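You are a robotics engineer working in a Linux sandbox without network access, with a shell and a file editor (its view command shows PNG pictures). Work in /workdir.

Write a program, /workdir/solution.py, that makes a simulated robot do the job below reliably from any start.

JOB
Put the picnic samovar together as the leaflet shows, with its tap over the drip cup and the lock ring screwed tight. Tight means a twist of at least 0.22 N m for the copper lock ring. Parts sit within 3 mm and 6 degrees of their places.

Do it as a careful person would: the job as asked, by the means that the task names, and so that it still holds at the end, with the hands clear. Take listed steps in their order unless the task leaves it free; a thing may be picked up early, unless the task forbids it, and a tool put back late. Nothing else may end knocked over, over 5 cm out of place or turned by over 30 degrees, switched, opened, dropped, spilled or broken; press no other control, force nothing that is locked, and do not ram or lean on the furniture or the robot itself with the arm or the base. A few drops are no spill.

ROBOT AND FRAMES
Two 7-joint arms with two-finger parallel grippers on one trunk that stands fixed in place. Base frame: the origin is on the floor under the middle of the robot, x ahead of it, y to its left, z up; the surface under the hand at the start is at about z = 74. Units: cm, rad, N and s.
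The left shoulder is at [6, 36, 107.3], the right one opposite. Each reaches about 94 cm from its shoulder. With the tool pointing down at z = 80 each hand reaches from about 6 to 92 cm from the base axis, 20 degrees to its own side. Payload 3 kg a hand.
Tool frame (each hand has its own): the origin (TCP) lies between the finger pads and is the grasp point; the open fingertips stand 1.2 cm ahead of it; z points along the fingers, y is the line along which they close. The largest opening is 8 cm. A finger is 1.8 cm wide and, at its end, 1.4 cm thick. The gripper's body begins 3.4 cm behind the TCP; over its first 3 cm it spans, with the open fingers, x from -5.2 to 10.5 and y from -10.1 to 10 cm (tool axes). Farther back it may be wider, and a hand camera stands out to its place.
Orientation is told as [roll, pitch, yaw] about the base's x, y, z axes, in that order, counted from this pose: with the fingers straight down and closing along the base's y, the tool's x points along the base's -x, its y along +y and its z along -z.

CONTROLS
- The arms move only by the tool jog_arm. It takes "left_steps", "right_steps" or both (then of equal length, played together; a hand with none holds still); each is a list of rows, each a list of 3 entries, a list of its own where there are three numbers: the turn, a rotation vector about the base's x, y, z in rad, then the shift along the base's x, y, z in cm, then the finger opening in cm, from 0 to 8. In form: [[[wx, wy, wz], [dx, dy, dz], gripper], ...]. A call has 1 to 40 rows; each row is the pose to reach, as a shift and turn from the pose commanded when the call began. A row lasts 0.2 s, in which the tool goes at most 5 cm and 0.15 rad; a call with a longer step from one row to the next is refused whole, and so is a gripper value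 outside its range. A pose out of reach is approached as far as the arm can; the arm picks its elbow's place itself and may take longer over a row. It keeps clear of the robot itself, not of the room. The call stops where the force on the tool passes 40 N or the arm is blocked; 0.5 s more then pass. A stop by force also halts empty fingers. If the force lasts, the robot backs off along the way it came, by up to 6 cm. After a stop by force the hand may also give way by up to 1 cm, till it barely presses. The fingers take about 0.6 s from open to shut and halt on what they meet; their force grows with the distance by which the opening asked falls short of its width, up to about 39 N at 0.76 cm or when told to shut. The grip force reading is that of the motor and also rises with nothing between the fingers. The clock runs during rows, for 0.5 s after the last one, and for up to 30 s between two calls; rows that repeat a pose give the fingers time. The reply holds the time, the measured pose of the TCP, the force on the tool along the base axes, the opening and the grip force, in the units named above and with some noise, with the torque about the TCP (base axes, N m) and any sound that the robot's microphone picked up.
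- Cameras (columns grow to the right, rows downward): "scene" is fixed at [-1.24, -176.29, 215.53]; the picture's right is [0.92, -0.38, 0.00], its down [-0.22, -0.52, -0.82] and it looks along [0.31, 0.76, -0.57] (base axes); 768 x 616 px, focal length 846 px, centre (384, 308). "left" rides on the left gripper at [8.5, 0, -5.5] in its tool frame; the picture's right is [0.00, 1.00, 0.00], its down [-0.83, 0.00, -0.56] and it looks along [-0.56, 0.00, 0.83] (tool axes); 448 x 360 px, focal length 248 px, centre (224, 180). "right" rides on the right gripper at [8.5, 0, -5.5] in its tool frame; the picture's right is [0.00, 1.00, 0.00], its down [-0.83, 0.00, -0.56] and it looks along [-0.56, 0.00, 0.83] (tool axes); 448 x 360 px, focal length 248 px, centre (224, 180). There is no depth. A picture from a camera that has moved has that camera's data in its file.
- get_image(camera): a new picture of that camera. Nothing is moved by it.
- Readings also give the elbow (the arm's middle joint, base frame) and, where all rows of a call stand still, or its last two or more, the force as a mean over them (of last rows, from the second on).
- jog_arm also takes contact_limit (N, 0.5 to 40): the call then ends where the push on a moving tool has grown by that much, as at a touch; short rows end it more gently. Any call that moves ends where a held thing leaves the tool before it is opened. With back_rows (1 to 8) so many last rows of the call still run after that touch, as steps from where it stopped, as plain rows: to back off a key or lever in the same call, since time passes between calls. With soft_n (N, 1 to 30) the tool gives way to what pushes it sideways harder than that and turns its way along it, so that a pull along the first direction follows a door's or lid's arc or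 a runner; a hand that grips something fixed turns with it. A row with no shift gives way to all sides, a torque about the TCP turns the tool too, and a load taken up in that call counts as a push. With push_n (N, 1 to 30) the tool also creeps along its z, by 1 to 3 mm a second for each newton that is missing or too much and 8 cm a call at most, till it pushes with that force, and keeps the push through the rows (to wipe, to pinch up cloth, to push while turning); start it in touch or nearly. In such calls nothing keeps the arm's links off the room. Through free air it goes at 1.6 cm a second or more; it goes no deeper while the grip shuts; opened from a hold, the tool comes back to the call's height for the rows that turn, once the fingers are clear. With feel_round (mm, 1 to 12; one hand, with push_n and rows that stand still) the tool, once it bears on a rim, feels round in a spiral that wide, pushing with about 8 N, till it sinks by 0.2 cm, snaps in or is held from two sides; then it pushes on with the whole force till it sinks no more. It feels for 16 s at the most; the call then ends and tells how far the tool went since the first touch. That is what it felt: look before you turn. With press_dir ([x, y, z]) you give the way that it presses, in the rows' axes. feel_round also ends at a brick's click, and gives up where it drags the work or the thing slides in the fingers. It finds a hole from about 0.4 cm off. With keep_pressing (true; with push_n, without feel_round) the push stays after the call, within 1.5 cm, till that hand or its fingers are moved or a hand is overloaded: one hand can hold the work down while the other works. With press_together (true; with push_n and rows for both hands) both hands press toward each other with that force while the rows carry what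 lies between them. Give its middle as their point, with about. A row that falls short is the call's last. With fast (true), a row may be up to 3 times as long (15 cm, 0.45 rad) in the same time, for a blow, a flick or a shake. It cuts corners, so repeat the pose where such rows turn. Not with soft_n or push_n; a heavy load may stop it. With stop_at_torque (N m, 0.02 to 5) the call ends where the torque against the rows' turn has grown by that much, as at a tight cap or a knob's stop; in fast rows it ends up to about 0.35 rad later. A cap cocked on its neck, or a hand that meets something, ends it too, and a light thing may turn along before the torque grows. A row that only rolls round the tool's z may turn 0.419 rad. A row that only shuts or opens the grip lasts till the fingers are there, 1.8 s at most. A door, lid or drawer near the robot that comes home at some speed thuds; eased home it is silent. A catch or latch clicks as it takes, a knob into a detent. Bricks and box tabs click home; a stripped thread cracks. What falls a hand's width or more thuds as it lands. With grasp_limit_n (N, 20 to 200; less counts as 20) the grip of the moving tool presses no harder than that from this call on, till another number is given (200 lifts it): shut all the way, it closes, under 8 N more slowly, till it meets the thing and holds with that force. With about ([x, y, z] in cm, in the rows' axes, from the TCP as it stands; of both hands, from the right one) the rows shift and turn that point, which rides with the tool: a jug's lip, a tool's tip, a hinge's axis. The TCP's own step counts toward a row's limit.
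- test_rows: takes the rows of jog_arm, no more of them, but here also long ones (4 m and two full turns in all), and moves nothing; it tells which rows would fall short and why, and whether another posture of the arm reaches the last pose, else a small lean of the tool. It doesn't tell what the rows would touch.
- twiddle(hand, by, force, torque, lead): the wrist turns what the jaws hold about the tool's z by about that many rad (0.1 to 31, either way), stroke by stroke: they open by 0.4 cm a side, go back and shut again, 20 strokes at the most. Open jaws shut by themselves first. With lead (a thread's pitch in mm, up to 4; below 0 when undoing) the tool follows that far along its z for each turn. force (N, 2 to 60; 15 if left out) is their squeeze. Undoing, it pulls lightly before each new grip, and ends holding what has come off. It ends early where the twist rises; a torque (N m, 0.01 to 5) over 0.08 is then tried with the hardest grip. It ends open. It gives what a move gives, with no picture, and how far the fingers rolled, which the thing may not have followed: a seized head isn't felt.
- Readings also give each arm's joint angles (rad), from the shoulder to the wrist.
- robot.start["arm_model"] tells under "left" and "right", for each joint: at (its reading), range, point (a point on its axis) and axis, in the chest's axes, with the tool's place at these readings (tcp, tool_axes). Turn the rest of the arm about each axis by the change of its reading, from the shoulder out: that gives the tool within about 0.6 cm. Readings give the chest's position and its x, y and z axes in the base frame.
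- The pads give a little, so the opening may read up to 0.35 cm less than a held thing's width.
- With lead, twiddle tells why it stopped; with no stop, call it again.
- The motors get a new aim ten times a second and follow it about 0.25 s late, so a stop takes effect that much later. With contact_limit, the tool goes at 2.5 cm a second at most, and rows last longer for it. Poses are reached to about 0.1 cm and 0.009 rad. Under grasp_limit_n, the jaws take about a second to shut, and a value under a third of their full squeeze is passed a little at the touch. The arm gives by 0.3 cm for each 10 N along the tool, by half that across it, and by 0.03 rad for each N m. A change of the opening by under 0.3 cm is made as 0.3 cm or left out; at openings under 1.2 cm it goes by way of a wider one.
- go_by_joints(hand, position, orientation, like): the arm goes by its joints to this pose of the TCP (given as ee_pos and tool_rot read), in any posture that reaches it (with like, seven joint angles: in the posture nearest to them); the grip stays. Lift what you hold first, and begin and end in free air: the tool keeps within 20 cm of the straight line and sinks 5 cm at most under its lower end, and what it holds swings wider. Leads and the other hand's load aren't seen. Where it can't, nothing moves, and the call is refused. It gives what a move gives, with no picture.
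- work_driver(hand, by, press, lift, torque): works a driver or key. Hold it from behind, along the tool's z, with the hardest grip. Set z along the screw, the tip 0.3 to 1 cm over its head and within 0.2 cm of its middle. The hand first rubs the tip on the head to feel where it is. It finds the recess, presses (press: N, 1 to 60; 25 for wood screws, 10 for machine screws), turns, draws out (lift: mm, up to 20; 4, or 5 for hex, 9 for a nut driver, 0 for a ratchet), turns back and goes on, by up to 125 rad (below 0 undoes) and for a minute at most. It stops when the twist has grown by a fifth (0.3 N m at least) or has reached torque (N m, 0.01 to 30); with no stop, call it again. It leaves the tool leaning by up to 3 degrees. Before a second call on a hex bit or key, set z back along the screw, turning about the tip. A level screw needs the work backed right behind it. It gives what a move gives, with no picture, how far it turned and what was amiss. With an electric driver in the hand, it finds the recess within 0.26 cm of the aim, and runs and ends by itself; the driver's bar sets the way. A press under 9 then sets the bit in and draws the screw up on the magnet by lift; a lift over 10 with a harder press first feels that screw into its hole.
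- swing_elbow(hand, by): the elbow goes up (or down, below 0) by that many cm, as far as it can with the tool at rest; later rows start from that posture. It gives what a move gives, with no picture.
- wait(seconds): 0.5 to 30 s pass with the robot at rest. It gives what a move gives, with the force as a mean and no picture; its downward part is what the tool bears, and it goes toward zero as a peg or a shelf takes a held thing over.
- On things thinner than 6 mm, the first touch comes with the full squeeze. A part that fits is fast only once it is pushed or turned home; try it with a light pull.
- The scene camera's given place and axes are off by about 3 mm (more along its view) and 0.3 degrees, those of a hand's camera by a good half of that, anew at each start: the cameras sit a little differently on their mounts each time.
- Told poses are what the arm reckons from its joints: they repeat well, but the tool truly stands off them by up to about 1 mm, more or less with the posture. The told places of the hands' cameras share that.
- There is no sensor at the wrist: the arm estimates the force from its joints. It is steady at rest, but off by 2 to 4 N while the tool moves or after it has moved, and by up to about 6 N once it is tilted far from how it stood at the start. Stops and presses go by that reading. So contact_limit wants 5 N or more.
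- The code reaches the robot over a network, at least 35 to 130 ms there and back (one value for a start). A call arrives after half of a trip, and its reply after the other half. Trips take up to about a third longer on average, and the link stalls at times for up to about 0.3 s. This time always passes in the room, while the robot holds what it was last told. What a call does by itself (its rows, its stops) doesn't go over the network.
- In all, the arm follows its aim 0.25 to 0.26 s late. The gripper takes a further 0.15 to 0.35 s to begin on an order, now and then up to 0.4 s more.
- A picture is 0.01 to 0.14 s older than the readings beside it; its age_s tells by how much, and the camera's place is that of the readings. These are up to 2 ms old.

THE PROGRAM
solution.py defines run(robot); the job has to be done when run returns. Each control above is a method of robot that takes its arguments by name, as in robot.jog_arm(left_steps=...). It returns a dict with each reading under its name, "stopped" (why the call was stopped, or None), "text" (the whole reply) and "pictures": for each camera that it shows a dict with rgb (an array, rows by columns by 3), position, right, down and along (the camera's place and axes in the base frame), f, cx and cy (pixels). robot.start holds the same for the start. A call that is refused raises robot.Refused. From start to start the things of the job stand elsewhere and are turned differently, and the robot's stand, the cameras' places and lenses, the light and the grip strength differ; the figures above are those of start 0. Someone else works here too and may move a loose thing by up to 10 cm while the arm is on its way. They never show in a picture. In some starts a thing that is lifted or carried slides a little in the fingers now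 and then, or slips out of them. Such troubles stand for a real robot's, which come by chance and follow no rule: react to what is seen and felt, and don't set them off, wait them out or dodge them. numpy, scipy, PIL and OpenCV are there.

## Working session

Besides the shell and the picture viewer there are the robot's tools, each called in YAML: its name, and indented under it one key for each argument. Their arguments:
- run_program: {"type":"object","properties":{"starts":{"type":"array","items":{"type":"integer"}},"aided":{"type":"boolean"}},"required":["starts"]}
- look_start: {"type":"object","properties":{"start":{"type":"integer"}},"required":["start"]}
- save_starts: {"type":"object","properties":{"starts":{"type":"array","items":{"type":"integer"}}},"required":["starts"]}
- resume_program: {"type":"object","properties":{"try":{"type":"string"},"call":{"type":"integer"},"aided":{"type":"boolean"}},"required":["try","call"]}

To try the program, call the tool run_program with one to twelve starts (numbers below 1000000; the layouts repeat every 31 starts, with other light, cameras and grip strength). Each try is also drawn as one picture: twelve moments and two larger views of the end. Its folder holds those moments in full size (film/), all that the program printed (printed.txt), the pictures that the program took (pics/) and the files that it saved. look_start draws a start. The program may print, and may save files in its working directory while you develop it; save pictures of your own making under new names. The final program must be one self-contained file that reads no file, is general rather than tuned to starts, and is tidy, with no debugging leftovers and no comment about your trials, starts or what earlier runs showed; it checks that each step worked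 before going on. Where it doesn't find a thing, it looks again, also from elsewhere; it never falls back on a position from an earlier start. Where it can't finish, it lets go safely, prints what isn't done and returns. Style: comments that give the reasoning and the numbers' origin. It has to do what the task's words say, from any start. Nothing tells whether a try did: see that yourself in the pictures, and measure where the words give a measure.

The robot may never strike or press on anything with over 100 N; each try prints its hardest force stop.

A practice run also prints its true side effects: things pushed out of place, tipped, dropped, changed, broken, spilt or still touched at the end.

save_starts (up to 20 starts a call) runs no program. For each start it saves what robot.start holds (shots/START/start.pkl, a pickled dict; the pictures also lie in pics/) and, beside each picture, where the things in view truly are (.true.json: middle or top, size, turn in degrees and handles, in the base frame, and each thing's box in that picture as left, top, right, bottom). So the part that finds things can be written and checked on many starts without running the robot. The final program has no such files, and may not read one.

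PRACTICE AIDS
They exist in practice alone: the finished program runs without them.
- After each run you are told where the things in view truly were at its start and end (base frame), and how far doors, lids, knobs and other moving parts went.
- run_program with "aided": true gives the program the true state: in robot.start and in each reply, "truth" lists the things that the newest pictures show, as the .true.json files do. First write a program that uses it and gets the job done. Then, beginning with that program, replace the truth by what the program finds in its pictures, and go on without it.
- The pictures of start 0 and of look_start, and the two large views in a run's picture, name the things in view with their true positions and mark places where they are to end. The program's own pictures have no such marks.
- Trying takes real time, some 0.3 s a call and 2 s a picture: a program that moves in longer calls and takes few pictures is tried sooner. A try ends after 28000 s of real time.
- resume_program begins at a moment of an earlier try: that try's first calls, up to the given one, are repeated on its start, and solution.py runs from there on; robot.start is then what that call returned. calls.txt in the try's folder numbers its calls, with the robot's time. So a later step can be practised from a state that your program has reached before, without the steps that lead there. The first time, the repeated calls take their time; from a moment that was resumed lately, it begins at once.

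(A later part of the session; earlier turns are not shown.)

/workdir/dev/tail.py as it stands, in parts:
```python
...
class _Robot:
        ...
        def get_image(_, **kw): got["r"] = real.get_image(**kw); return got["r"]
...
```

```bash
cd /workdir && sed -n 1478,1830p solution.py
```

```text
def shows_in_seat(name, seen):
    """An empty seat's own edges lend a part up to 0.33 of support. The grate, deep in shade, may get little more."""
    return seen.support > (DOUBTFUL if name == "grate" else SURE)


class Job:
    def __init__(self, robot):
        self.robot, self.table = robot, Table()
        self.arms = [Arm(robot, side, self.table.traces) for side in ("left", "right")]
        self.site = None    # where the foot was last found to stand well
        self.tight = False  # whether the lock ring has taken its twist

    # ------------------------------------------------------------ getting about

    def travel(self, arm, goal, opening=None):
        """Straight up, across and straight down."""
        way = self.table.route(arm, goal, opening or arm.width)
        if way[0][2, 3] > arm.pose[2, 3] + 0.5:
            arm.move(way[0], step=2.0 if arm.held else 3.0, rest=0)
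        arm.move(*way[1:], opening=opening, step=3.0 if arm.held else 4.0, rest=0)
        arm.move(goal, step=2.0)

    def park(self, arm):
        """Takes a hand back to its own side, off the table."""
        place = tool_at((46, 40 * arm.sign, TABLE + 31))
        if np.linalg.norm((place - arm.pose)[:3, 3]) > 3:
            self.travel(arm, place)
        if arm.swivelled:
            arm.unswivel()

    def other(self, arm):
        return self.arms[arm is self.arms[0]]

    def hover(self, name, plan):
        """Brings the open fingers 5 cm over a part, the other hand being out of the way."""
        self.park(self.other(plan.arm))
        pose = self.table.poses[name]
        place = hovering(name, pose, pose @ plan.grasp, plan.back)
        self.travel(plan.arm, plan.arm.within_reach(place), opening=plan.opening)

    def view_from(self, tool, arm=None):
        """A view with the tool at that pose, or as near it as reach and room allow."""
        arm = arm or self.arms[int(tool[1, 3] < 0)]
        if abs(self.other(arm).pose[1, 3] - tool[1, 3]) < 45:
            self.park(self.other(arm))
        if arm.swivelled:
            self.park(arm)
        tool = arm.within_reach(tool)
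        while clearance(skin_of([(PALM, tool), *fingers(tool, 8)], 1.0), self.table.obstacles()) < 2:
            tool = arm.within_reach(shifted(tool, (-0.5, 0, 1)))
        self.travel(arm, tool, opening=8)
        return arm.look()

    def front_view(self, arm):
        """A view from over the drip cup, which shows the foot, the tank and its tap together."""
        return self.view_from(self.table.poses["foot"] @ tool_at((-13, 0, 27)), arm)

    def circle(self, shape, pose, yaws=(-1.1, 0, 1.1)):
        """Close views of a thing from several sides; from this height it is in the middle of the picture."""
        return [self.view_from(tool_at(carry(pose, shape.middle) + UP * (7 + shape.radius), yaw)) for yaw in yaws]

    # ------------------------------------------------------------ finding things

    def survey(self):
        """Looks over the whole table, from more and more places while something is missing."""
        table, wanted, views, searched = self.table, self.table.due(), [], 0
        trusted = set() if table.poses else set(PARTS)  # before anything has happened, all parts stand upright
        for x, y in LOOKOUTS:
            views.append(self.view_from(tool_at((x, y, TABLE + 30))))
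            # The parts' heights go by the trays, so these have to be known first.
            if len(views) >= 3 and (searched or self.find_trays(views)):
                if not searched:
                    self.confirm(views)
                    trusted |= set(table.poses) - {wanted}
                self.find_parts(views, views[searched:])
                searched = len(views)
                if len(table.poses) == len(PARTS):
                    break
        if not searched:
            raise Mishap("the two trays are nowhere to be seen")
        if "foot" not in table.poses:
            raise Mishap("the foot is nowhere to be seen")
        for name in sorted(set(PARTS) - {"foot", *table.seated}, key=lambda name: -SHAPES[name].radius):
            if name not in trusted or name not in table.poses:
                self.study(name, views)
        if wanted not in table.poses:
            raise Mishap(f"the {wanted} is nowhere to be seen")

    def find_trays(self, views):
        """Tells whether the views show both trays. Their rims are faint and partly hidden, so less support will do."""
        found = [search(view, TRAY, headings(TRAY, np.pi), Table().ground, []) for view in views]
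        poses = self.table.trays + [pose for merit, pose in found if merit > DOUBTFUL]
        trays = []
        for seen in sorted((fit(views, TRAY, pose, resting(TRAY, pose, 0.4)) for pose in poses), key=weight)[::-1]:
            if seen.support > DOUBTFUL and all(np.linalg.norm((seen.pose - tray)[:2, 3]) > 26 for tray in trays):
                trays.append(at_height(seen.pose, TABLE))
        if len(trays) >= 2:
            self.table.trays = trays[:2]
        return len(trays) >= 2

    def confirm(self, views):
        """Finds the samovar again, and forgets the loose parts that are not where they were."""
        table = self.table
        if table.seated:
            shape, pose, others = table.samovar(), table.poses["foot"], table.things(*table.seated)
            seen = fit(views, shape, pose, resting(shape, pose, 0.4), others)
            if seen.support < SURE:
                merit, pose = max((search(view, shape, headings(shape), table.ground, []) for view in views),
                                  key=lambda entry: entry[0])
                if merit > seen.support:
                    seen = fit(views, shape, pose, resting(shape, pose, 0.4), others)
            table.set("foot", at_height(seen.pose, TABLE))
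        for name in table.loose():
            pose = table.traces[name] = table.poses.pop(name)
            seen = fit(views, SHAPES[name], pose, resting(SHAPES[name], pose, 0.2), table.things())
            if seen.support > SURE and seen.share > 0.3:
                table.poses[name] = at_height(seen.pose, pose[2, 3])

    def find_parts(self, views, fresh):
        """Searches the fresh views for missing parts that stand upright, and judges what it finds by all views."""
        table = self.table
        # The large parts come first, so that their edges can't be taken for the small ones'.
        for names in (("foot", "tank", "lid", "pot"), PARTS, PARTS):
            found, others = [], table.things()
            known = {*table.poses, *["key"] * len(table.stands)}  # the key can stand nowhere but in its stand
            for name, view in itertools.product([name for name in names if name not in known], fresh):
                shape, span = (KEY_IN_STAND, np.pi) if name == "key" else (SHAPES[name], 2 * np.pi)
                merit, pose = search(view, shape, headings(shape, span), table.ground, others)
                if merit > SURE:
                    seen = fit(views, shape, pose, resting(shape, pose, 0.2), others)
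                    found.append((merit + 2 * seen.support, name, table.grounded(name, seen.pose)))
            for _, name, pose in sorted(found, key=lambda entry: -entry[0]):
                if name not in table.poses and table.possible(name, pose):
                    table.poses[name] = pose
                    table.stands += [pose] * (name == "key")

    def study(self, name, views):
        """Looks closely at each place where a part may be, till it is found, lying in whatever way.

        These are: where it seems to stand, where it was last known, its seat, where the views show its colour."""
        table, shape = self.table, SHAPES[name]
        guesses = [table.poses.pop(name)] if name in table.poses else []
        if name in table.traces and not (guesses and apart(shape, guesses[0], table.traces[name]) < 2):
            guesses.append(table.grounded(name, table.traces[name]))
        seat = table.seat(name) if name in table.begun() else None
        guesses += [seat] * (seat is not None)
        guesses += [frame(at - shape.middle) for at in stray_places(views, shape, table.ground, table.things())[:3]]
        for guess in guesses:
            close, middle, screens = self.circle(shape, guess), carry(guess, shape.middle), table.screens()
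            if guess is seat:  # there it lies in front of the samovar, which must not be masked out
                poses = tumbled(close, shape, middle, lambda points: seat[2, 3], [])
            else:
                strays = stray_places(close, shape, table.ground, table.things())
                places = [middle] + [place for place in strays if np.linalg.norm(place - middle) < 12][:1]
                poses = [pose for place in places for pose in tumbled(close, shape, place, table.level, screens)]
            sightings = [fit(close, shape, pose, adrift(shape, 0.25), screens) for pose in (guess, *poses)]
            if name in SPOUTED and (body := max(sightings, key=weight)).support > CHANCE:
                spread = [0.1, 0.1, 0.1, 0.01, 0.01, 0.15]  # only the turn round its own axis is left open
                sightings += [fit(close, shape, body.pose @ upright(0, 0, 0, spin), spread, screens, about=body.pose)
                              for spin in SWINGS]
            # Most parts land upright, and the dark drawer looks much the same upside down.
            for seen in sorted(sightings, key=lambda seen: -weight(seen) * (1 + 0.1 * (tilt_of(seen.pose) < TOPPLED))):
                pose = table.settled(name, seen.pose)
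                home = seat is not None and table.imagine(**{name: pose}).in_seat(name)
                if shows_in_seat(name, seen) if home else seen.support > SURE and table.possible(name, pose, screens):
                    table.poses[name] = pose
                    return

    def locate(self, name, views, slide, load=(), least=DOUBTFUL):
        """Measures a part anew, near where it was last seen. Standing, its height is known better than seen."""
        shape, pose = SHAPES[name], self.table.poses[name]
        toppled = self.table.toppled(name)
        seen = fit(views, shape, pose, adrift(shape, slide / 2) if toppled else resting(shape, pose, slide),
                   [*self.table.things(name), *load])
        if seen.share > 0.15:  # else it is too well hidden to tell anything
            if seen.support < least:
                raise Mishap(f"the {name} is not where it was")
            self.table.set(name, at_height(seen.pose, pose[2, 3]) if not toppled else seen.pose)
        return seen

    def recognise(self, name, view):
        """Makes sure from close by of what was seen from afar: which part it is, and which way it faces."""
        table = self.table
        seen, others = self.locate(name, [view], 0.35), table.things(name)
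        pose = table.poses[name]
        if name in table.seated or table.toppled(name):
            return seen
        if name in SPOUTED:  # a tap in view is worth over 100 points; without it the headings tie
            table.poses[name] = at_height(righted(view, SHAPES[name], seen, others, 50).pose, pose[2, 3])
        for rival in LOOKALIKES * (name in LOOKALIKES):
            if rival != name and rival not in table.seated:
                better = fit([view], SHAPES[rival], pose, resting(SHAPES[rival], pose, 0.5), others)
                if better.support > seen.support + 0.15:
                    table.poses[rival] = table.grounded(rival, better.pose)
                    del table.poses[name]
                    raise Mishap(f"what was taken for the {name} is the {rival}")
        return seen

    def astray(self, view, names, least=CHANCE):
        """Those of the parts that should be in full view, and are not to be seen there."""
        def missed(name):
            shape, pose = SHAPES[name], self.table.poses[name]
            seen = fit([view], shape, pose, resting(shape, pose, 0.25), self.table.things(name))
            return seen.share > 0.7 and seen.support < least

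        return [name for name in names if missed(name)]

    def locate_held(self, arm, view):
        """Measures the held part anew. Between the pads it mostly slides along them and tips round their axis."""
        shape, expected = SHAPES[arm.held], arm.pose @ arm.grip
        firm, slid = (fit([view], shape, expected, spread, self.table.things(), about=arm.pose)
                      for spread in ([0.06, 0.04, 0.06, 0.005, 0.01, 0.01],
                                     [0.35, 0.05, 0.45, 0.2 / shape.radius, 0.1, 0.04]))
        # While it sits firmly, its height is known better from where it was taken than by sight.
        seen = firm._replace(pose=at_height(firm.pose, expected[2, 3]))
        if slid.support > firm.support + 0.06 or abs(firm.pose[2, 3] - expected[2, 3]) > 0.25:
            seen = slid
        if seen.support < DOUBTFUL:
            raise Mishap(f"the {arm.held} has shifted in the fingers")
        arm.grip = inverse(arm.pose) @ seen.pose

    # ------------------------------------------------------------ taking and placing

    def take(self, name, goal):
        """Grasps a part so that it can go to the goal, after moving aside what is in the way."""
        table = self.table
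        for _ in range(5):
            plan = table.plan(name, goal, self.arms)
            if not plan.arm:
                self.shift(*table.aside(name, goal, self.arms))
                continue
            self.hover(name, plan)
            expected = table.poses[name]
            seen = self.recognise(name, plan.arm.look())
            if apart(SHAPES[name], expected, table.poses[name]) < 1.0:
                self.grasp(name, plan, max(DOUBTFUL, 0.6 * seen.support))
                return plan
        raise Mishap(f"the {name} can't be got at")

    def grasp(self, name, plan, least=DOUBTFUL):
        table, arm = self.table, plan.arm

        def over(height):
            return arm.within_reach(shifted(table.poses[name] @ plan.grasp, plan.back * height))

        # Someone may move the part at any time, so it is looked for again just over it and between the fingers.
        for height in (headroom(name, table.poses[name], over(0)) + 0.8, 0):
            if arm.feel(over(height), 8) and arm.pose[2, 3] > over(height + 0.25)[2, 3]:
                raise Mishap(f"the fingers met something over the {name}")
            view = arm.look()
            self.locate(name, [view], 0.1, least=least if height else DOUBTFUL)
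        if moved := self.astray(view, {"foot", *table.loose()}):
            raise Mishap(f"the {moved[0]} is not where it was")
        if np.linalg.norm((over(0) - arm.pose)[:3, 3]) > 0.15:
            arm.feel(over(0), 8)
        with contextlib.suppress(Mishap):  # a part that is jammed may set off a force stop, and yet be held
            arm.fingers_to(0)
        narrowest, widest = (plan.width - 0.3, plan.width + 0.3) if plan.usual else (0.2, plan.width + 0.5)
        if not narrowest < arm.width < widest:
            arm.fingers_to(plan.opening)
            raise Mishap(f"the fingers missed the {name}")
        pose = table.poses[name]
        arm.held, arm.grip, arm.source = name, inverse(arm.pose) @ pose, (pose, arm.pose, plan.opening)
        arm.grip[1, 3] -= (arm.grip @ plan.grasp)[1, 3]  # closing has drawn it to the middle between the pads
        if name not in table.seated:
            del table.poses[name]

    def draw_out(self, arm):
        """Raises the held part slowly out of whatever it stands in: the key's stand is 1.2 cm deep."""
        if arm.held == "drawer":  # it can't rise while it is part way in its slot
            seat = self.table.seat("drawer")
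            x, y, _ = (inverse(seat) @ arm.pose @ arm.grip)[:3, 3] - PARTS["drawer"].entry
            if abs(x) < 1 and 0 < y < 8:
                arm.move(shifted(arm.pose, -y * seat[:3, 1]), step=0.5, rest=0)
        arm.move(arm.within_reach(shifted(arm.pose, UP * 1.5)), step=0.7, rest=0)
        if (slide := self.table.way_out(arm)).any():  # from under a handle, say; nor is it to be put back there
            arm.move(arm.within_reach(shifted(arm.pose, slide)), step=0.7, rest=0)
            home, tool, opening = arm.source
            arm.source = shifted(home, slide), shifted(tool, slide), opening

    def let_go(self, arm, z):
        """Opens the fingers and draws them up; the part settles at that height, and upright if it nearly is."""
        name, pose = arm.held, arm.pose @ arm.grip
        room = headroom(name, pose, arm.pose)
        self.table.set(name, upright(*pose[:2, 3], z, heading_of(pose)) if tilt_of(pose) < 0.4 else at_height(pose, z))
        arm.held = None
        arm.fingers_to(arm.source[2])
        arm.move(shifted(arm.pose, UP * 0.5), arm.within_reach(shifted(arm.pose, UP * (room + 4))), step=1.5)

    def set_down(self, arm, tool, z):
        """Lowers the held part with the tool at that pose, till the ground bears it."""
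        arm.move(arm.within_reach(shifted(tool, UP * 1.2)), step=0.7)
        arm.feel(arm.within_reach(shifted(tool, UP * -0.6)), 12 if arm.held == "foot" else 6)  # the foot weighs 13 N
        self.let_go(arm, z)

    def tool_for(self, arm, goal, planned):
        """The tool's pose that gives the held part that pose; the planned one where it can't make up for a tip."""
        tool, others = goal @ inverse(arm.grip), self.table.things(arm.held)
        if self.table.awkwardness(arm, tool, arm.width, others, 2) < np.inf and arm.can_follow(shifted(tool, UP)):
            return tool
        return planned

    def shift(self, name, spot):
        """Moves a part to another place on the table; a toppled one, with no place given, to where it can stand."""
        table, plan = self.table, self.take(name, spot)
        arm, tool = plan.arm, plan.goal @ inverse(plan.arm.grip)
        self.draw_out(arm)
        self.travel(arm, arm.within_reach(shifted(tool, UP * 2.5)))
        with contextlib.suppress(Mishap):
            self.locate_held(arm, arm.look())
            tool = self.tool_for(arm, plan.goal, tool)
        self.set_down(arm, tool, plan.goal[2, 3])
        if not plan.usual:
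            table.traces[name] = table.poses.pop(name)
            self.study(name, [])
            if name not in table.poses:
                raise Mishap(f"the {name} has rolled away")

    def put_back(self, arm):
        """Sets the held part down where it came from."""
        home, tool, _ = arm.source
        if arm.held not in self.table.seated:
            self.draw_out(arm)
            tool = self.tool_for(arm, home, tool)
            self.travel(arm, arm.within_reach(shifted(tool, UP * 2.5)))
        self.set_down(arm, tool, home[2, 3])

    def put(self, arm, goal):
        """Brings the held part into its seat, measuring both anew on the way down."""
        table, name, part = self.table, arm.held, PARTS[arm.held]
        inward, views = -unit(part.entry), []
        spin = upright(0, 0, 0, heading_of(goal) - heading_of(table.seat(name)))
        # A part that stops on its seat's rim is short by the entry's whole depth; heights are known to 0.15 cm.
        home = np.clip(np.linalg.norm(part.entry) / 3, 0.2, 0.3)
        # The drawer is slid in 0.08 cm over its floor, which is half of its play.
        start, lift = (0.4 * UP, 0 * UP) if part.entry[2] else (0.08 * UP, 0.08 * UP)

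        def tool(offset):
            return table.seat(name) @ frame(offset) @ spin @ inverse(arm.grip)

        def way():
            return table.seat(name)[:3, :3] @ inward

        def is_home():
            return (tool(0 * UP) - arm.pose)[:3, 3] @ way() < home

        def measure(slide):
            views.append(arm.look())
            self.locate_held(arm, views[-1])
            self.locate(part.on, views[-2:], slide, [(SHAPES[name], arm.pose @ arm.grip)])
```

```bash
cd /workdir && sed -n 840,1290p solution.py
```

```text
# ---------------------------------------------------------------- the arms

class Mishap(Exception):
    """A step went wrong in a way that a fresh look and another try may mend."""


class Arm:
    """One arm: its readings, its reach, and its moves along lines."""
    # From the arm's model: the wrist lies 20.7 cm behind the TCP and 8.8 cm beside the tool's axis,
    # and at most 71.9 cm from the shoulder. The last joint's range is -3.65 to 2.08 rad; TWIST keeps inside it.
    WRIST_BACK, WRIST_ASIDE, STRETCH, TWIST = 20.7, 8.8, 71.9, (-3.3, 1.85)

    def __init__(self, robot, side, traces):
        self.robot, self.side, self.sign = robot, side, 1 if side == "left" else -1
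        chest = frame(robot.start["chest position"], np.transpose(robot.start["chest axes"]))
        self.shoulder = carry(chest, robot.start["arm_model"][side]["point"][0])
        self.held, self.grip = None, None  # the part in the fingers, and its pose in the tool's frame
        self.source = None    # the part's pose and the tool's when it was taken, and the opening round it
        self.traces = traces  # where the pose is noted in which a part slips
        self.mounts = []      # measures of the camera's mount
        self.read(robot.start)
        self.opening = min(self.width, 8.0)

    def read(self, reply):
        roll, pitch, yaw = reply[self.side + "_tool_rot"]
        self.pose = tool_at(reply[self.side + "_ee_pos"], yaw, pitch, roll)
        self.width, self.torque = reply[self.side + "_width"], reply[self.side + "_torque"]
        # Steep leans swing the elbow sideways, and it stays there; the shoulder then soon meets a stop.
        self.swivelled = abs(reply[self.side + "_joint angles"][2]) > 0.7
        return reply

    def look(self):
        """A view through this hand's camera. The first ones with open fingers also tell its true mount."""
        picture = self.robot.get_image(camera=self.side)["pictures"][self.side]
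        if len(self.mounts) < 5 and self.width > 7.5 and not self.held:
            self.mounts.append(mount_error(View(picture, self.pose, self.width)))
        return View(picture, self.pose, self.width, np.median(self.mounts or [np.zeros(3)], 0))

    def bearing(self, pose):
        return np.arctan2(*(pose[:3, 3] - self.shoulder)[1::-1])

    def angles(self, pose):
        """Yaw, pitch and roll of a pose, the yaw taken within the last joint's range."""
        roll, pitch, yaw = Rotation.from_matrix(pose[:3, :3] @ TOOL_DOWN).as_euler("xyz")
        near = self.bearing(pose) + self.sign * np.mean(self.TWIST)
        return np.array([near + wrap(yaw - near), pitch, roll])

    def line(self, one, two, spacing=1.0):
        """Poses from one to the other, that many cm apart; 12 cm count for a rad, about the hand's own size."""
        start, swing, way = self.angles(one), self.angles(two) - self.angles(one), (two - one)[:3, 3]
        count = int(max(np.linalg.norm(way[:2]), 12 * np.abs(swing).max()) / spacing) + 2
        return [tool_at(one[:3, 3] + share * way, *(start + share * swing)) for share in np.linspace(0, 1, count)]

    def rows(self, poses):
        """Rows count from the measured pose, so each call also takes out the last one's error."""
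        return {self.side + "_steps": [[turn_vector(pose[:3, :3] @ self.pose[:3, :3].T).tolist(),
                                        (pose[:3, 3] - self.pose[:3, 3]).tolist(), float(self.opening)]
                                       for pose in poses]}

    def can_follow(self, *poses):
        """Whether the joints allow a way through the poses; with a steeply leaning tool, reach alone doesn't tell."""
        way = [pose for one, two in zip((self.pose, *poses), poses) for pose in self.line(one, two, 10)[1:]]
        return "fall short" not in self.robot.test_rows(**self.rows(way))["text"]

    def wrist(self, pose):
        behind = pose[:3, 3] - self.WRIST_BACK * pose[:3, 2]
        home = self.shoulder - behind
        return behind + self.WRIST_ASIDE * unit(home - (home @ pose[:3, 2]) * pose[:3, 2])

    def spare(self, pose):
        """How many cm farther the arm could stretch at this pose."""
        return self.STRETCH - np.linalg.norm(self.wrist(pose) - self.shoulder)

    def within_reach(self, pose):
        """The pose, drawn level toward the shoulder as far as need be."""
        while (lack := 0.7 - self.spare(pose)) > 0:
            pose = shifted(pose, (lack + 0.05) * unit((self.shoulder - pose[:3, 3]) * [1, 1, 0]))
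        return pose

    def forearm(self, pose):
        """Points along the underside of the wrist and forearm, which are about 14 cm thick."""
        wrist = self.wrist(pose)
        along = unit((self.shoulder - wrist) * [1, 1, 0])
        round_it = [7 * (np.sin(a) * np.cross(UP, along) - np.cos(a) * UP) for a in np.linspace(-1.6, 1.6, 11)]
        return np.array([wrist + back * along + out for back in range(-4, 24, 2) for out in round_it])

    def move(self, *poses, opening=None, step=4.0, rest=1, **options):
        """Goes through the poses at step cm a row; tells whether a touch under contact_limit ended it."""
        self.opening = self.opening if opening is None else opening
        poses = [self.pose, *poses]
        legs = [(b[:3, 3] - a[:3, 3], turn_vector(b[:3, :3] @ a[:3, :3].T)) for a, b in zip(poses, poses[1:])]
        # 0.03 rad of turn count as a cm, which keeps the fastest rows within their limit of 0.15 rad.
        ends = np.cumsum([0] + [max(np.linalg.norm(way), np.linalg.norm(swing) / 0.03, 1e-6) for way, swing in legs])
        path = []
        for done in np.linspace(0, ends[-1], int(ends[-1] / step) + 2)[1:]:
            k = np.searchsorted(ends, done) - 1
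            share = (done - ends[k]) / (ends[k + 1] - ends[k])
            path.append(frame(poses[k][:3, 3] + share * legs[k][0], turn(share * legs[k][1]) @ poses[k][:3, :3]))
        path += [poses[-1]] * rest
        for first in range(0, len(path), 40):
            stopped = self.read(self.robot.jog_arm(**self.rows(path[first:first + 40]), **options))["stopped"]
            if self.held and (self.width < 0.15 or "left the tool" in (stopped or "")):
                lost, self.held = self.held, None
                self.traces[lost] = self.pose @ self.grip
                raise Mishap(f"the {lost} slipped out of the fingers")
            if stopped and options:
                return True
            missed = np.linalg.norm(self.pose[:3, 3] - path[first:first + 40][-1][:3, 3])
            if stopped or (missed > 1.0 and "push_n" not in options):
                raise Mishap(f"the {self.side} arm was held up: {stopped or 'out of reach'}")
        return False

    def feel(self, pose, limit=6.0):
        """Creeps to the pose; tells whether it met something first. 6 N is just above the reading's drift."""
        return self.move(pose, step=0.25 if self.held else 0.5, contact_limit=limit)

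    def fingers_to(self, opening):
        self.move(self.pose, opening=opening, rest=2)

    def unswivel(self):
        """Brings the elbow back over the line from the shoulder to the hand, which points down in free air."""
        with contextlib.suppress(self.robot.Refused):
            self.read(self.robot.go_by_joints(hand=self.side, position=self.pose[:3, 3].tolist(),
                                              orientation=[0, 0, 0], like=[0, -0.4, 0, 2.55, 0, 1.0, 0]))

    def things(self):
        """The hand and what it holds, as (shape, pose)."""
        load = [(SHAPES[self.held], self.pose @ self.grip)] if self.held else []
        return [(PALM, self.pose), *fingers(self.pose, self.width), *load]


# ---------------------------------------------------------------- the table

LEANS = (0, -0.1, -0.2, -0.3, -0.45, -0.6, 0.15)  # rad; leaning ahead adds about 3 cm of reach for each 0.2
TABLE, TRAY_FLOOR = 74.0, 0.6  # the top's height as the task gives it; a tray's floor above that
SWINGS = np.arange(-6, 6) * np.pi / 6
LEEWAY = 1.1    # cm that the fingers open beyond a toppled part's width; it is seen to about 0.2 cm
TOPPLED = 0.15  # rad of tilt from which a part no longer suits its usual grasp

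# grasp: the tool's pose against the part. back: the way in which it comes from, for each cm of height.
# opening, width: of the fingers, round the part and on it. goal: the pose that the part is to get.
# usual: whether it is the grasp given in PARTS; in any other the part may turn between the pads.
Plan = collections.namedtuple("Plan", "cost arm grasp back opening width goal usual", defaults=[None] * 7)
NO_PLAN = Plan(np.inf)


def skin_of(things, spacing):
    return np.concatenate([carry(pose, shape.skin(spacing)[0]) for shape, pose in things])


def distances(points, things):
    """How far each point is from the things, told up to 3 cm."""
    least = np.full(len(points), 3.0)
    for shape, pose in things:
        near = np.linalg.norm(points - carry(pose, shape.middle), axis=1) < shape.radius + 3
        if near.any():
            least[near] = np.minimum(least[near], shape.distance(carry(inverse(pose), points[near])))
    return least


def clearance(points, things):
    return distances(points, things).min()


def overhung(movers, things, margin=0.0):
    """Whether the things, grown by a margin, keep the movers from going straight up."""
    points = np.concatenate([np.zeros((0, 3))] + [carry(pose, shape.skin()[0] + margin * shape.skin()[1])
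                                                  for shape, pose in things if shape is not TRAY])
    for shape, pose in movers:
        back, middle = inverse(pose), carry(pose, shape.middle)
        near = points[np.linalg.norm((points - middle)[:, :2], axis=1) < shape.radius]
        if shape.hides(carry(back, near), carry(back, middle - 1e4 * UP)).any():  # as seen from far below
            return True
    return False


def lowest(things):
    return skin_of(things, 0.4)[:, 2].min()


def headroom(name, pose, tool):
    """How far the tool rises from a grasp till its fingertips, 1.2 cm ahead, are over the part."""
    return skin_of([(SHAPES[name], pose)], 0.4)[:, 2].max() - tool[2, 3] + 1.2


def hovering(name, pose, tool, back):
    """The tool's pose 5 cm before it gets round a part."""
    return shifted(tool, back * headroom(name, pose, tool) + 5 * unit(back))


def bears(lower, upper):
    return upper is not None and (upper == lower or bears(lower, PARTS[upper].on))


class Table:
    """What stands on the table, as last seen."""

    def __init__(self):
        self.trays, self.stands = [], []
        self.poses = {}   # of the parts that no hand holds
        self.traces = {}  # the poses in which parts were last known before they went missing
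        self.seated = []  # the parts of the samovar so far

    def things(self, *without):
        return ([(TRAY, pose) for pose in self.trays] + [(STAND, pose) for pose in self.stands]
                + [(SHAPES[name], pose) for name, pose in self.poses.items() if name not in without])

    def due(self):
        """The part that comes next."""
        return next((name for name in PARTS if name not in self.seated), None)

    def begun(self):
        """The parts whose turn has come: the one before them in the leaflet is seated."""
        return [name for before, name in itertools.pairwise(PARTS) if before in self.seated]

    def obstacles(self, held=None):
        """The things to keep clear of. A part that has gone missing may have dropped into its seat, or onto it."""
        return self.things() + [(SHAPES[name], self.seat(name) @ frame(at)) for name in self.begun()
                                if name not in (held, *self.poses) for at in (0, PARTS[name].entry + UP)]

    def screens(self):
        """The things that may hide a fallen part."""
        return [(FOOT_BODY if shape is SHAPES["foot"] else shape, pose) for shape, pose in self.things()]

    def loose(self):
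        return [name for name in self.poses if name not in self.seated]

    def toppled(self, name):
        return bool(tilt_of(self.poses[name]) > TOPPLED)

    def imagine(self, without=(), **poses):
        """A copy of the table with some parts gone or elsewhere."""
        table = copy.copy(self)
        table.poses = {name: pose for name, pose in {**self.poses, **poses}.items() if name not in without}
        return table

    def on_tray(self, points, inset=0.0):
        inside = [(np.abs(carry(inverse(pose), points)[:, :2]) < TRAY_HALF - inset).all(1) for pose in self.trays]
        return np.any([np.zeros(len(points), bool), *inside], 0)

    def is_spot(self, pose):
        """Whether a pose is one on a tray."""
        return self.on_tray(pose[None, :3, 3])[0]

    def level(self, points):
        """The height of the ground at the points."""
        return TABLE + TRAY_FLOOR * self.on_tray(points)

    def span(self, axis=0):
        """From where to where along x or y the top is known to be free: as far as the trays show, and 2 cm more."""
        ends = [carry(pose, (*(TRAY_HALF * corner), 0))[axis] for pose in self.trays
                for corner in itertools.product((-1, 1), repeat=2)]
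        return min(ends) - 2, max(ends) + 2

    def bounds(self):
        """The corners of the ground that is searched: within reach, and not so far out that it takes in the floor."""
        if not self.trays:
            return np.array([(48, -66), (92, 66)])
        return np.array([(self.span()[0] - 3, self.span(1)[0] - 10), (92, self.span(1)[1] + 10)])

    def ground(self, step):
        """A grid of places on the ground."""
        grid = np.stack(np.meshgrid(*(np.arange(*ends, step) for ends in self.bounds().T), [0.0]), -1).reshape(-1, 3)
        grid[:, 2] = self.level(grid)
        return grid

    def grounded(self, name, pose):
        """The pose, raised or lowered till the part bears on the ground."""
        points = skin_of([(SHAPES[name], pose)], 0.5)
        return shifted(pose, UP * (self.level(points) - points[:, 2]).max())

    def settled(self, name, pose):
        """A pose that was seen, made exact where the part stands or lies on the ground within the error of sight."""
        if name == "ring" and pose[2, 2] < 0:  # it is the same either way up
            pose = pose @ frame(2 * SHAPES[name].middle, turn([np.pi, 0, 0]))
        exact = self.grounded(name, upright(*pose[:3, 3], heading_of(pose)) if tilt_of(pose) < 0.07 else pose)
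        return exact if abs(exact[2, 3] - pose[2, 3]) < 0.25 else pose

    def possible(self, name, pose, things=None):
        """Whether a part can lie so: on the ground, and neither in it nor in another part by more than a touch."""
        parts = [thing for thing in things or self.things(name) if thing[0] not in (TRAY, STAND)]
        points = skin_of([(SHAPES[name], pose)], 0.5)
        middle = points[:, :2].mean(0)
        return (np.abs(middle - np.clip(middle, *self.bounds())).max() < 3 and points[:, 2].min() > TABLE - 0.45
                and (distances(points, parts) < 0.05).mean() <= 0.04)

    def relief(self, held):
        """A function that tells, for points, the height of the highest thing within 2 cm.

        Sight from afar is good to 1 cm, and the arm cuts corners by as much. A part that is missing
        may be anywhere, and all but the tank are under 7 cm high."""
        origin, cell = np.array([0, -100]), 0.5
        heights = np.full((260, 400), TABLE + 7 * bool(set(PARTS) - {*self.poses, held}), np.float32)

        def cells(points):
            return tuple(np.clip((points[:, :2] - origin) / cell, 0, np.array(heights.shape) - 1).astype(int).T)

        for thing in self.obstacles(held):
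            points = skin_of([thing], 0.5)
            np.maximum.at(heights, cells(points), points[:, 2])
        heights = cv2.dilate(heights, cv2.getStructuringElement(cv2.MORPH_ELLIPSE, (9, 9)))
        return lambda points: heights[cells(points)]

    def seat(self, name):
        """Where a part belongs. The tank may sit a little askew on the foot; what it bears goes by the two's mean."""
        part, heading = PARTS[name], heading_of(self.poses["foot"])
        if part.on != "foot":
            heading += wrap(heading_of(self.poses["tank"]) - heading) / 2
        return upright(*carry(self.poses[part.on], part.seat), heading)

    def off_seat(self, name):
        """A part's pose against its seat, less those turns that change nothing."""
        off, alike = inverse(self.seat(name)) @ self.poses[name], PARTS[name].alike
        spin = heading_of(off) if SHAPES[name].round else alike[np.abs(wrap(heading_of(off) - alike)).argmin()]
        return off @ upright(0, 0, 0, -spin)

    def in_seat(self, name):
        """The task allows 0.3 cm and 6 degrees; a part that has gone into its seat has less than half that play."""
        off = self.off_seat(name)
        return np.linalg.norm(off[:3, 3]) < 0.35 and tilt_of(off) < 0.07

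    def on_foot(self, name):
        """Whether another part lies on the foot or in it, within the error of sight."""
        points = skin_of([(SHAPES[name], self.poses[name])], 0.5)
        return name != "foot" and clearance(points, [(SHAPES["foot"], self.poses["foot"])]) < 0.3

    def reopen(self, name):
        """Counts a part's step as open again. It is taken to be in its seat till a close look tells otherwise."""
        if name in self.seated:
            self.seated.remove(name)
            self.poses[name] = upright(*self.seat(name)[:3, 3], heading_of(self.poses[name]))

    def samovar(self):
        """The parts put together so far as one shape, in the foot's frame."""
        back = inverse(self.poses["foot"])
        return Shape.joined([(SHAPES[name], back @ self.poses[name]) for name in self.seated])

    def set(self, name, pose):
        """Notes a part's pose. In the samovar all parts shift with it, and those that it bears turn with it."""
        if name in self.seated:
            old = self.poses[name]
            for other in self.seated:
                self.poses[other] = (pose @ inverse(old) @ self.poses[other] if bears(name, other)
                                     else shifted(self.poses[other], pose[:3, 3] - old[:3, 3]))
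        self.poses[name] = pose

    # ------------------------------------------------------------ ways and grasps

    def route(self, arm, goal, opening):
        """A way for the hand over all things. A load is kept low, and goes round other parts where that is lower."""
        line, relief = arm.line(arm.pose, goal), self.relief(arm.held)
        shares, slope = np.linspace(0, 1, len(line)), 1.5 if arm.held else 0.3
        across = unit(np.cross(UP, (goal - arm.pose)[:3, 3]))
        # Heights are known to 0.3 cm; the palm's and the forearm's own sizes less well.
        tips = carry(inverse(arm.pose), skin_of(arm.things()[1:] + fingers(arm.pose, opening), 1.0))
        palm, margin = PALM.skin(1.0)[0], 1.2 if arm.held else 2.5
        if arm.held == "tank" and tilt_of(arm.pose @ arm.grip) > 0.5:
            margin += 3  # its 5.5 N swing it down between the pads, by some 0.3 rad on a lever of 10 cm

        def need(pose):
            groups = (carry(pose, tips), margin), (np.r_[carry(pose, palm), arm.forearm(pose)], 2.5)
            return pose[2, 3] + max((relief(points) - points[:, 2]).max() + gap for points, gap in groups)

        ways = []
        for bow in (0, 4, -4, 8, -8, 12, -12)[:7 if arm.held and len(line) > 12 else 1]:
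            way = [shifted(pose, across * bow * np.sin(np.pi * share)) for pose, share in zip(line, shares)]
            for _ in range(2):  # drawing a pose within reach may bring it over other things
                needs = np.array([need(pose) for pose in way])
                needs[[0, -1]] = np.maximum(needs[[0, -1]], [arm.pose[2, 3], goal[2, 3]])
                heights = (needs - slope * len(way) * np.abs(shares[:, None] - shares)).max(1)
                way = [arm.within_reach(at_height(pose, z)) for pose, z in zip(way, heights)]
            ahead = np.array([pose[0, 3] for pose in way])
            # Near the top's edge a part that slips would end on the floor.
            risk = np.maximum(self.span()[0] + 8 - ahead, ahead + 10 - self.span()[1]).clip(0).mean() if arm.held else 0
            ways.append((heights.mean() + 0.06 * abs(bow) + risk, way))
        return min(ways, key=lambda entry: entry[0])[1]

    def way_out(self, arm):
        """The least level shift after which a hand that has just raised its load can go straight up."""
        others = self.things(arm.held)
        points = skin_of(arm.things(), 0.5)
        for length, angle in [(0, 0), *itertools.product(np.arange(1, 9), SWINGS)]:
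            slide = length * np.array([np.cos(angle), np.sin(angle), 0])
            if (not overhung([(shape, shifted(pose, slide)) for shape, pose in arm.things()], others, 0.4)
                    and all(clearance(points + slide * (k + 1) / length, others) > 0 for k in range(length))):
                return slide
        return np.zeros(3)

    def awkwardness(self, arm, tool, opening, things, rise):
        """How ill the pose suits the arm, which has to rise that far from it; infinite where it can't be taken."""
        twist = arm.sign * (arm.angles(tool)[0] - arm.bearing(tool))
        spare = min(arm.spare(tool), arm.spare(shifted(tool, UP * rise)))
        if not arm.TWIST[0] < twist < arm.TWIST[1] or spare < 0.4:
            return np.inf
        tips = skin_of(fingers(tool, opening), 0.4)
        body = np.r_[skin_of([(PALM, tool)], 0.8), arm.forearm(tool)]
        # The fingers have to pass close by; the rest of the hand is less well known, and kept farther off.
        gaps = np.array([clearance(tips, things), clearance(body, things), body[:, 2].min() - TABLE])
        if (gaps < [0.0, 0.35, 1.0]).any() or rise and overhung([(PALM, tool), *fingers(tool, opening)], things):
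            return np.inf
        beyond = body[body[:, 2] < TABLE + 25, 0].max(initial=0) - self.span()[1]  # the leaflet stands there
        return (3 * (np.maximum([1.0, 2.0, 2.0] - gaps, 0) ** 2).sum() + 0.3 * max(0, 3 - spare) ** 2
                + 0.4 * twist ** 2 + 0.2 * max(0, beyond) ** 2)

    def plan(self, name, goal, arms, tries=6):
        """The least awkward way to move a part to the goal; with no goal, to set it upright on a tray."""
        if goal is not None and not self.toppled(name):
            for cramped in (False, True):
                if (plan := self.standing_plan(name, goal, arms, cramped)).arm:
                    return plan
            if not self.is_spot(goal):  # a seat wants the usual grasp; a tray takes any
                return NO_PLAN
        plans = itertools.islice(self.toppled_plans(name, goal, arms), tries)
        return min(plans, key=lambda plan: plan.cost, default=NO_PLAN)

    def standing_plan(self, name, goal, arms, cramped=False):
        """Where it is cramped, the fingers open less and take the drawer higher up, over a tray's rim."""
        part, pose, others = PARTS[name], self.poses[name], self.things(name)
        stops = [goal] if part.entry[2] else [goal, goal @ frame(part.entry)]
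        opening, best = min(part.opening, part.width + 0.9) if cramped else part.opening, NO_PLAN
        for lean, cant, arm in itertools.product(LEANS, part.cants, arms):
            toll = 4 * abs(lean) + 12 * lean ** 2
            if toll > best.cost:
                continue
            # A lean lowers a corner of the 1.8 cm wide fingertips; the grasp rises by as much.
            rise = 0.9 * abs(np.sin(lean)) - 1.2 * (1 - np.cos(lean)) + 0.6 * (cramped and name == "drawer")
            grasps = [upright(*(part.hold + UP * rise), yaw) @ frame(axes=turn([cant, 0, 0])) @ tool_at(0, 0, lean)
                      for yaw in part.closing]
            picks = [self.awkwardness(arm, pose @ grasp, opening, self.things(), 3) for grasp in grasps]
            if toll + min(picks) >= best.cost:
                continue
            puts = [sum(self.awkwardness(arm, stop @ grasp, opening, others, part.entry[2] + 3) for stop in stops)
                    for grasp in grasps]
            for (i, one), (j, two) in itertools.product(enumerate(part.closing), repeat=2):
                cost = toll + picks[i] + puts[j]
                if cost < best.cost and np.abs(wrap(two - one - part.alike)).min() < 1e-6:
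                    end = goal @ upright(0, 0, 0, two - one)
                    best = Plan(cost, arm, grasps[i], UP, opening, part.width, end, usual=True)
        return best

    def raised(self, name, tool, width):
        """Grasps for a pinch at the TCP: the hand rises till its fingertips are free, the part still on the pads."""
        tips = np.concatenate([skin_of(fingers(tool, min(width + more, 8)), 0.4) for more in (0.4, LEEWAY)])
        tips = tips[carry(inverse(tool), tips)[:, 2] > -0.6]
        rises = max(0, (self.level(tips) + 0.05 - tips[:, 2]).max()) + np.arange(8) * 0.2
        rises = rises[(rises * abs(tool[2, 0]) < 0.75) & (rises * abs(tool[2, 2]) < 1.05 - 0.2 * (name != "key"))]
        gaps = distances((tips + UP * rises[:, None, None]).reshape(-1, 3), self.things()).reshape(-1, len(tips))
        return [inverse(self.poses[name]) @ shifted(tool, UP * rise) for rise in rises[gaps.min(1) > 0]]

    def waist_grasps(self, name):
```

```bash
cd /workdir && cat > solution.py <<'E'
import numpy as np
def run(robot):
    for cam in ('scene',):
        r = robot.get_image(camera=cam)
        print(r['time'], r['right_ee_pos'], r['right_contact_force'], r['right_width'])
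        for t in r.get('truth', []):
            print(str(t)[:260])
E
```

```text
(no output)
```

resume_program:
  try: "086_start116"
  call: 263
  aided: true

```text
start 116: the program crashed; ended at 504 s after 1 calls; force stops 0; side effects: picnic samovar crown is still touched; picture: runs/087_start116/film.png
truly, at the start (base frame, cm): samovar foot middle [78.8, -7.0, 77.0], turned -69.0 degrees; ash drawer middle [63.7, -39.7, 75.6], turned -84.0 degrees; samovar tank middle [78.0, 25.2, 82.5], turned -93.0 degrees; iron grate middle [73.3, 12.9, 76.0], turned -93.0 degrees; samovar ring lid middle [83.3, -48.1, 75.9], turned -84.0 degrees; tap key middle [64.3, 13.3, 77.2], turned -93.0 degrees; brass drip cup middle [64.1, 20.3, 75.9], turned -93.0 degrees; samovar crown middle [73.5, -51.2, 76.1], turned -84.0 degrees; blue china cover middle [65.0, -51.7, 76.1], turned -84.0 degrees; blue china pot middle [76.4, -36.6, 77.5], turned -84.0 degrees; copper lock ring middle [64.2, 28.8, 75.2], turned -93.0 degrees; samovar tank tray middle [74.7, 21.3, 74.9], turned -93.0 degrees; china teapot tray middle [74.1, -43.1, 74.7], turned -84.0 degrees
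truly, at the end (base frame, cm): samovar foot middle [71.1, -2.0, 77.0], turned -75.0 degrees; samovar tank middle [72.4, -1.7, 87.1], turned -78.0 degrees; iron grate middle [75.3, -1.0, 80.0], turned -168.0 degrees; samovar ring lid middle [75.2, -1.2, 91.2], turned -43.0 degrees; tap key middle [67.0, -2.9, 84.4], turned -77.0 degrees; brass drip cup middle [64.7, -3.8, 75.7], turned -167.0 degrees; samovar crown middle [73.6, -51.2, 77.6], turned -84.0 degrees; blue china cover middle [65.0, -51.7, 76.1], turned -84.0 degrees; blue china pot middle [67.9, -38.2, 77.5], turned -87.0 degrees; copper lock ring middle [75.3, -1.1, 93.1], turned -133.0 degrees; china teapot tray middle [74.1, -43.1, 74.7], turned -84.0 degrees
Traceback (most recent call last):
  File "solution.py", line 5, in run
    print(r['time'], r['right_ee_pos'], r['right_contact_force'], r['right_width'])
          ~^^^^^^^^
KeyError: 'time'
```

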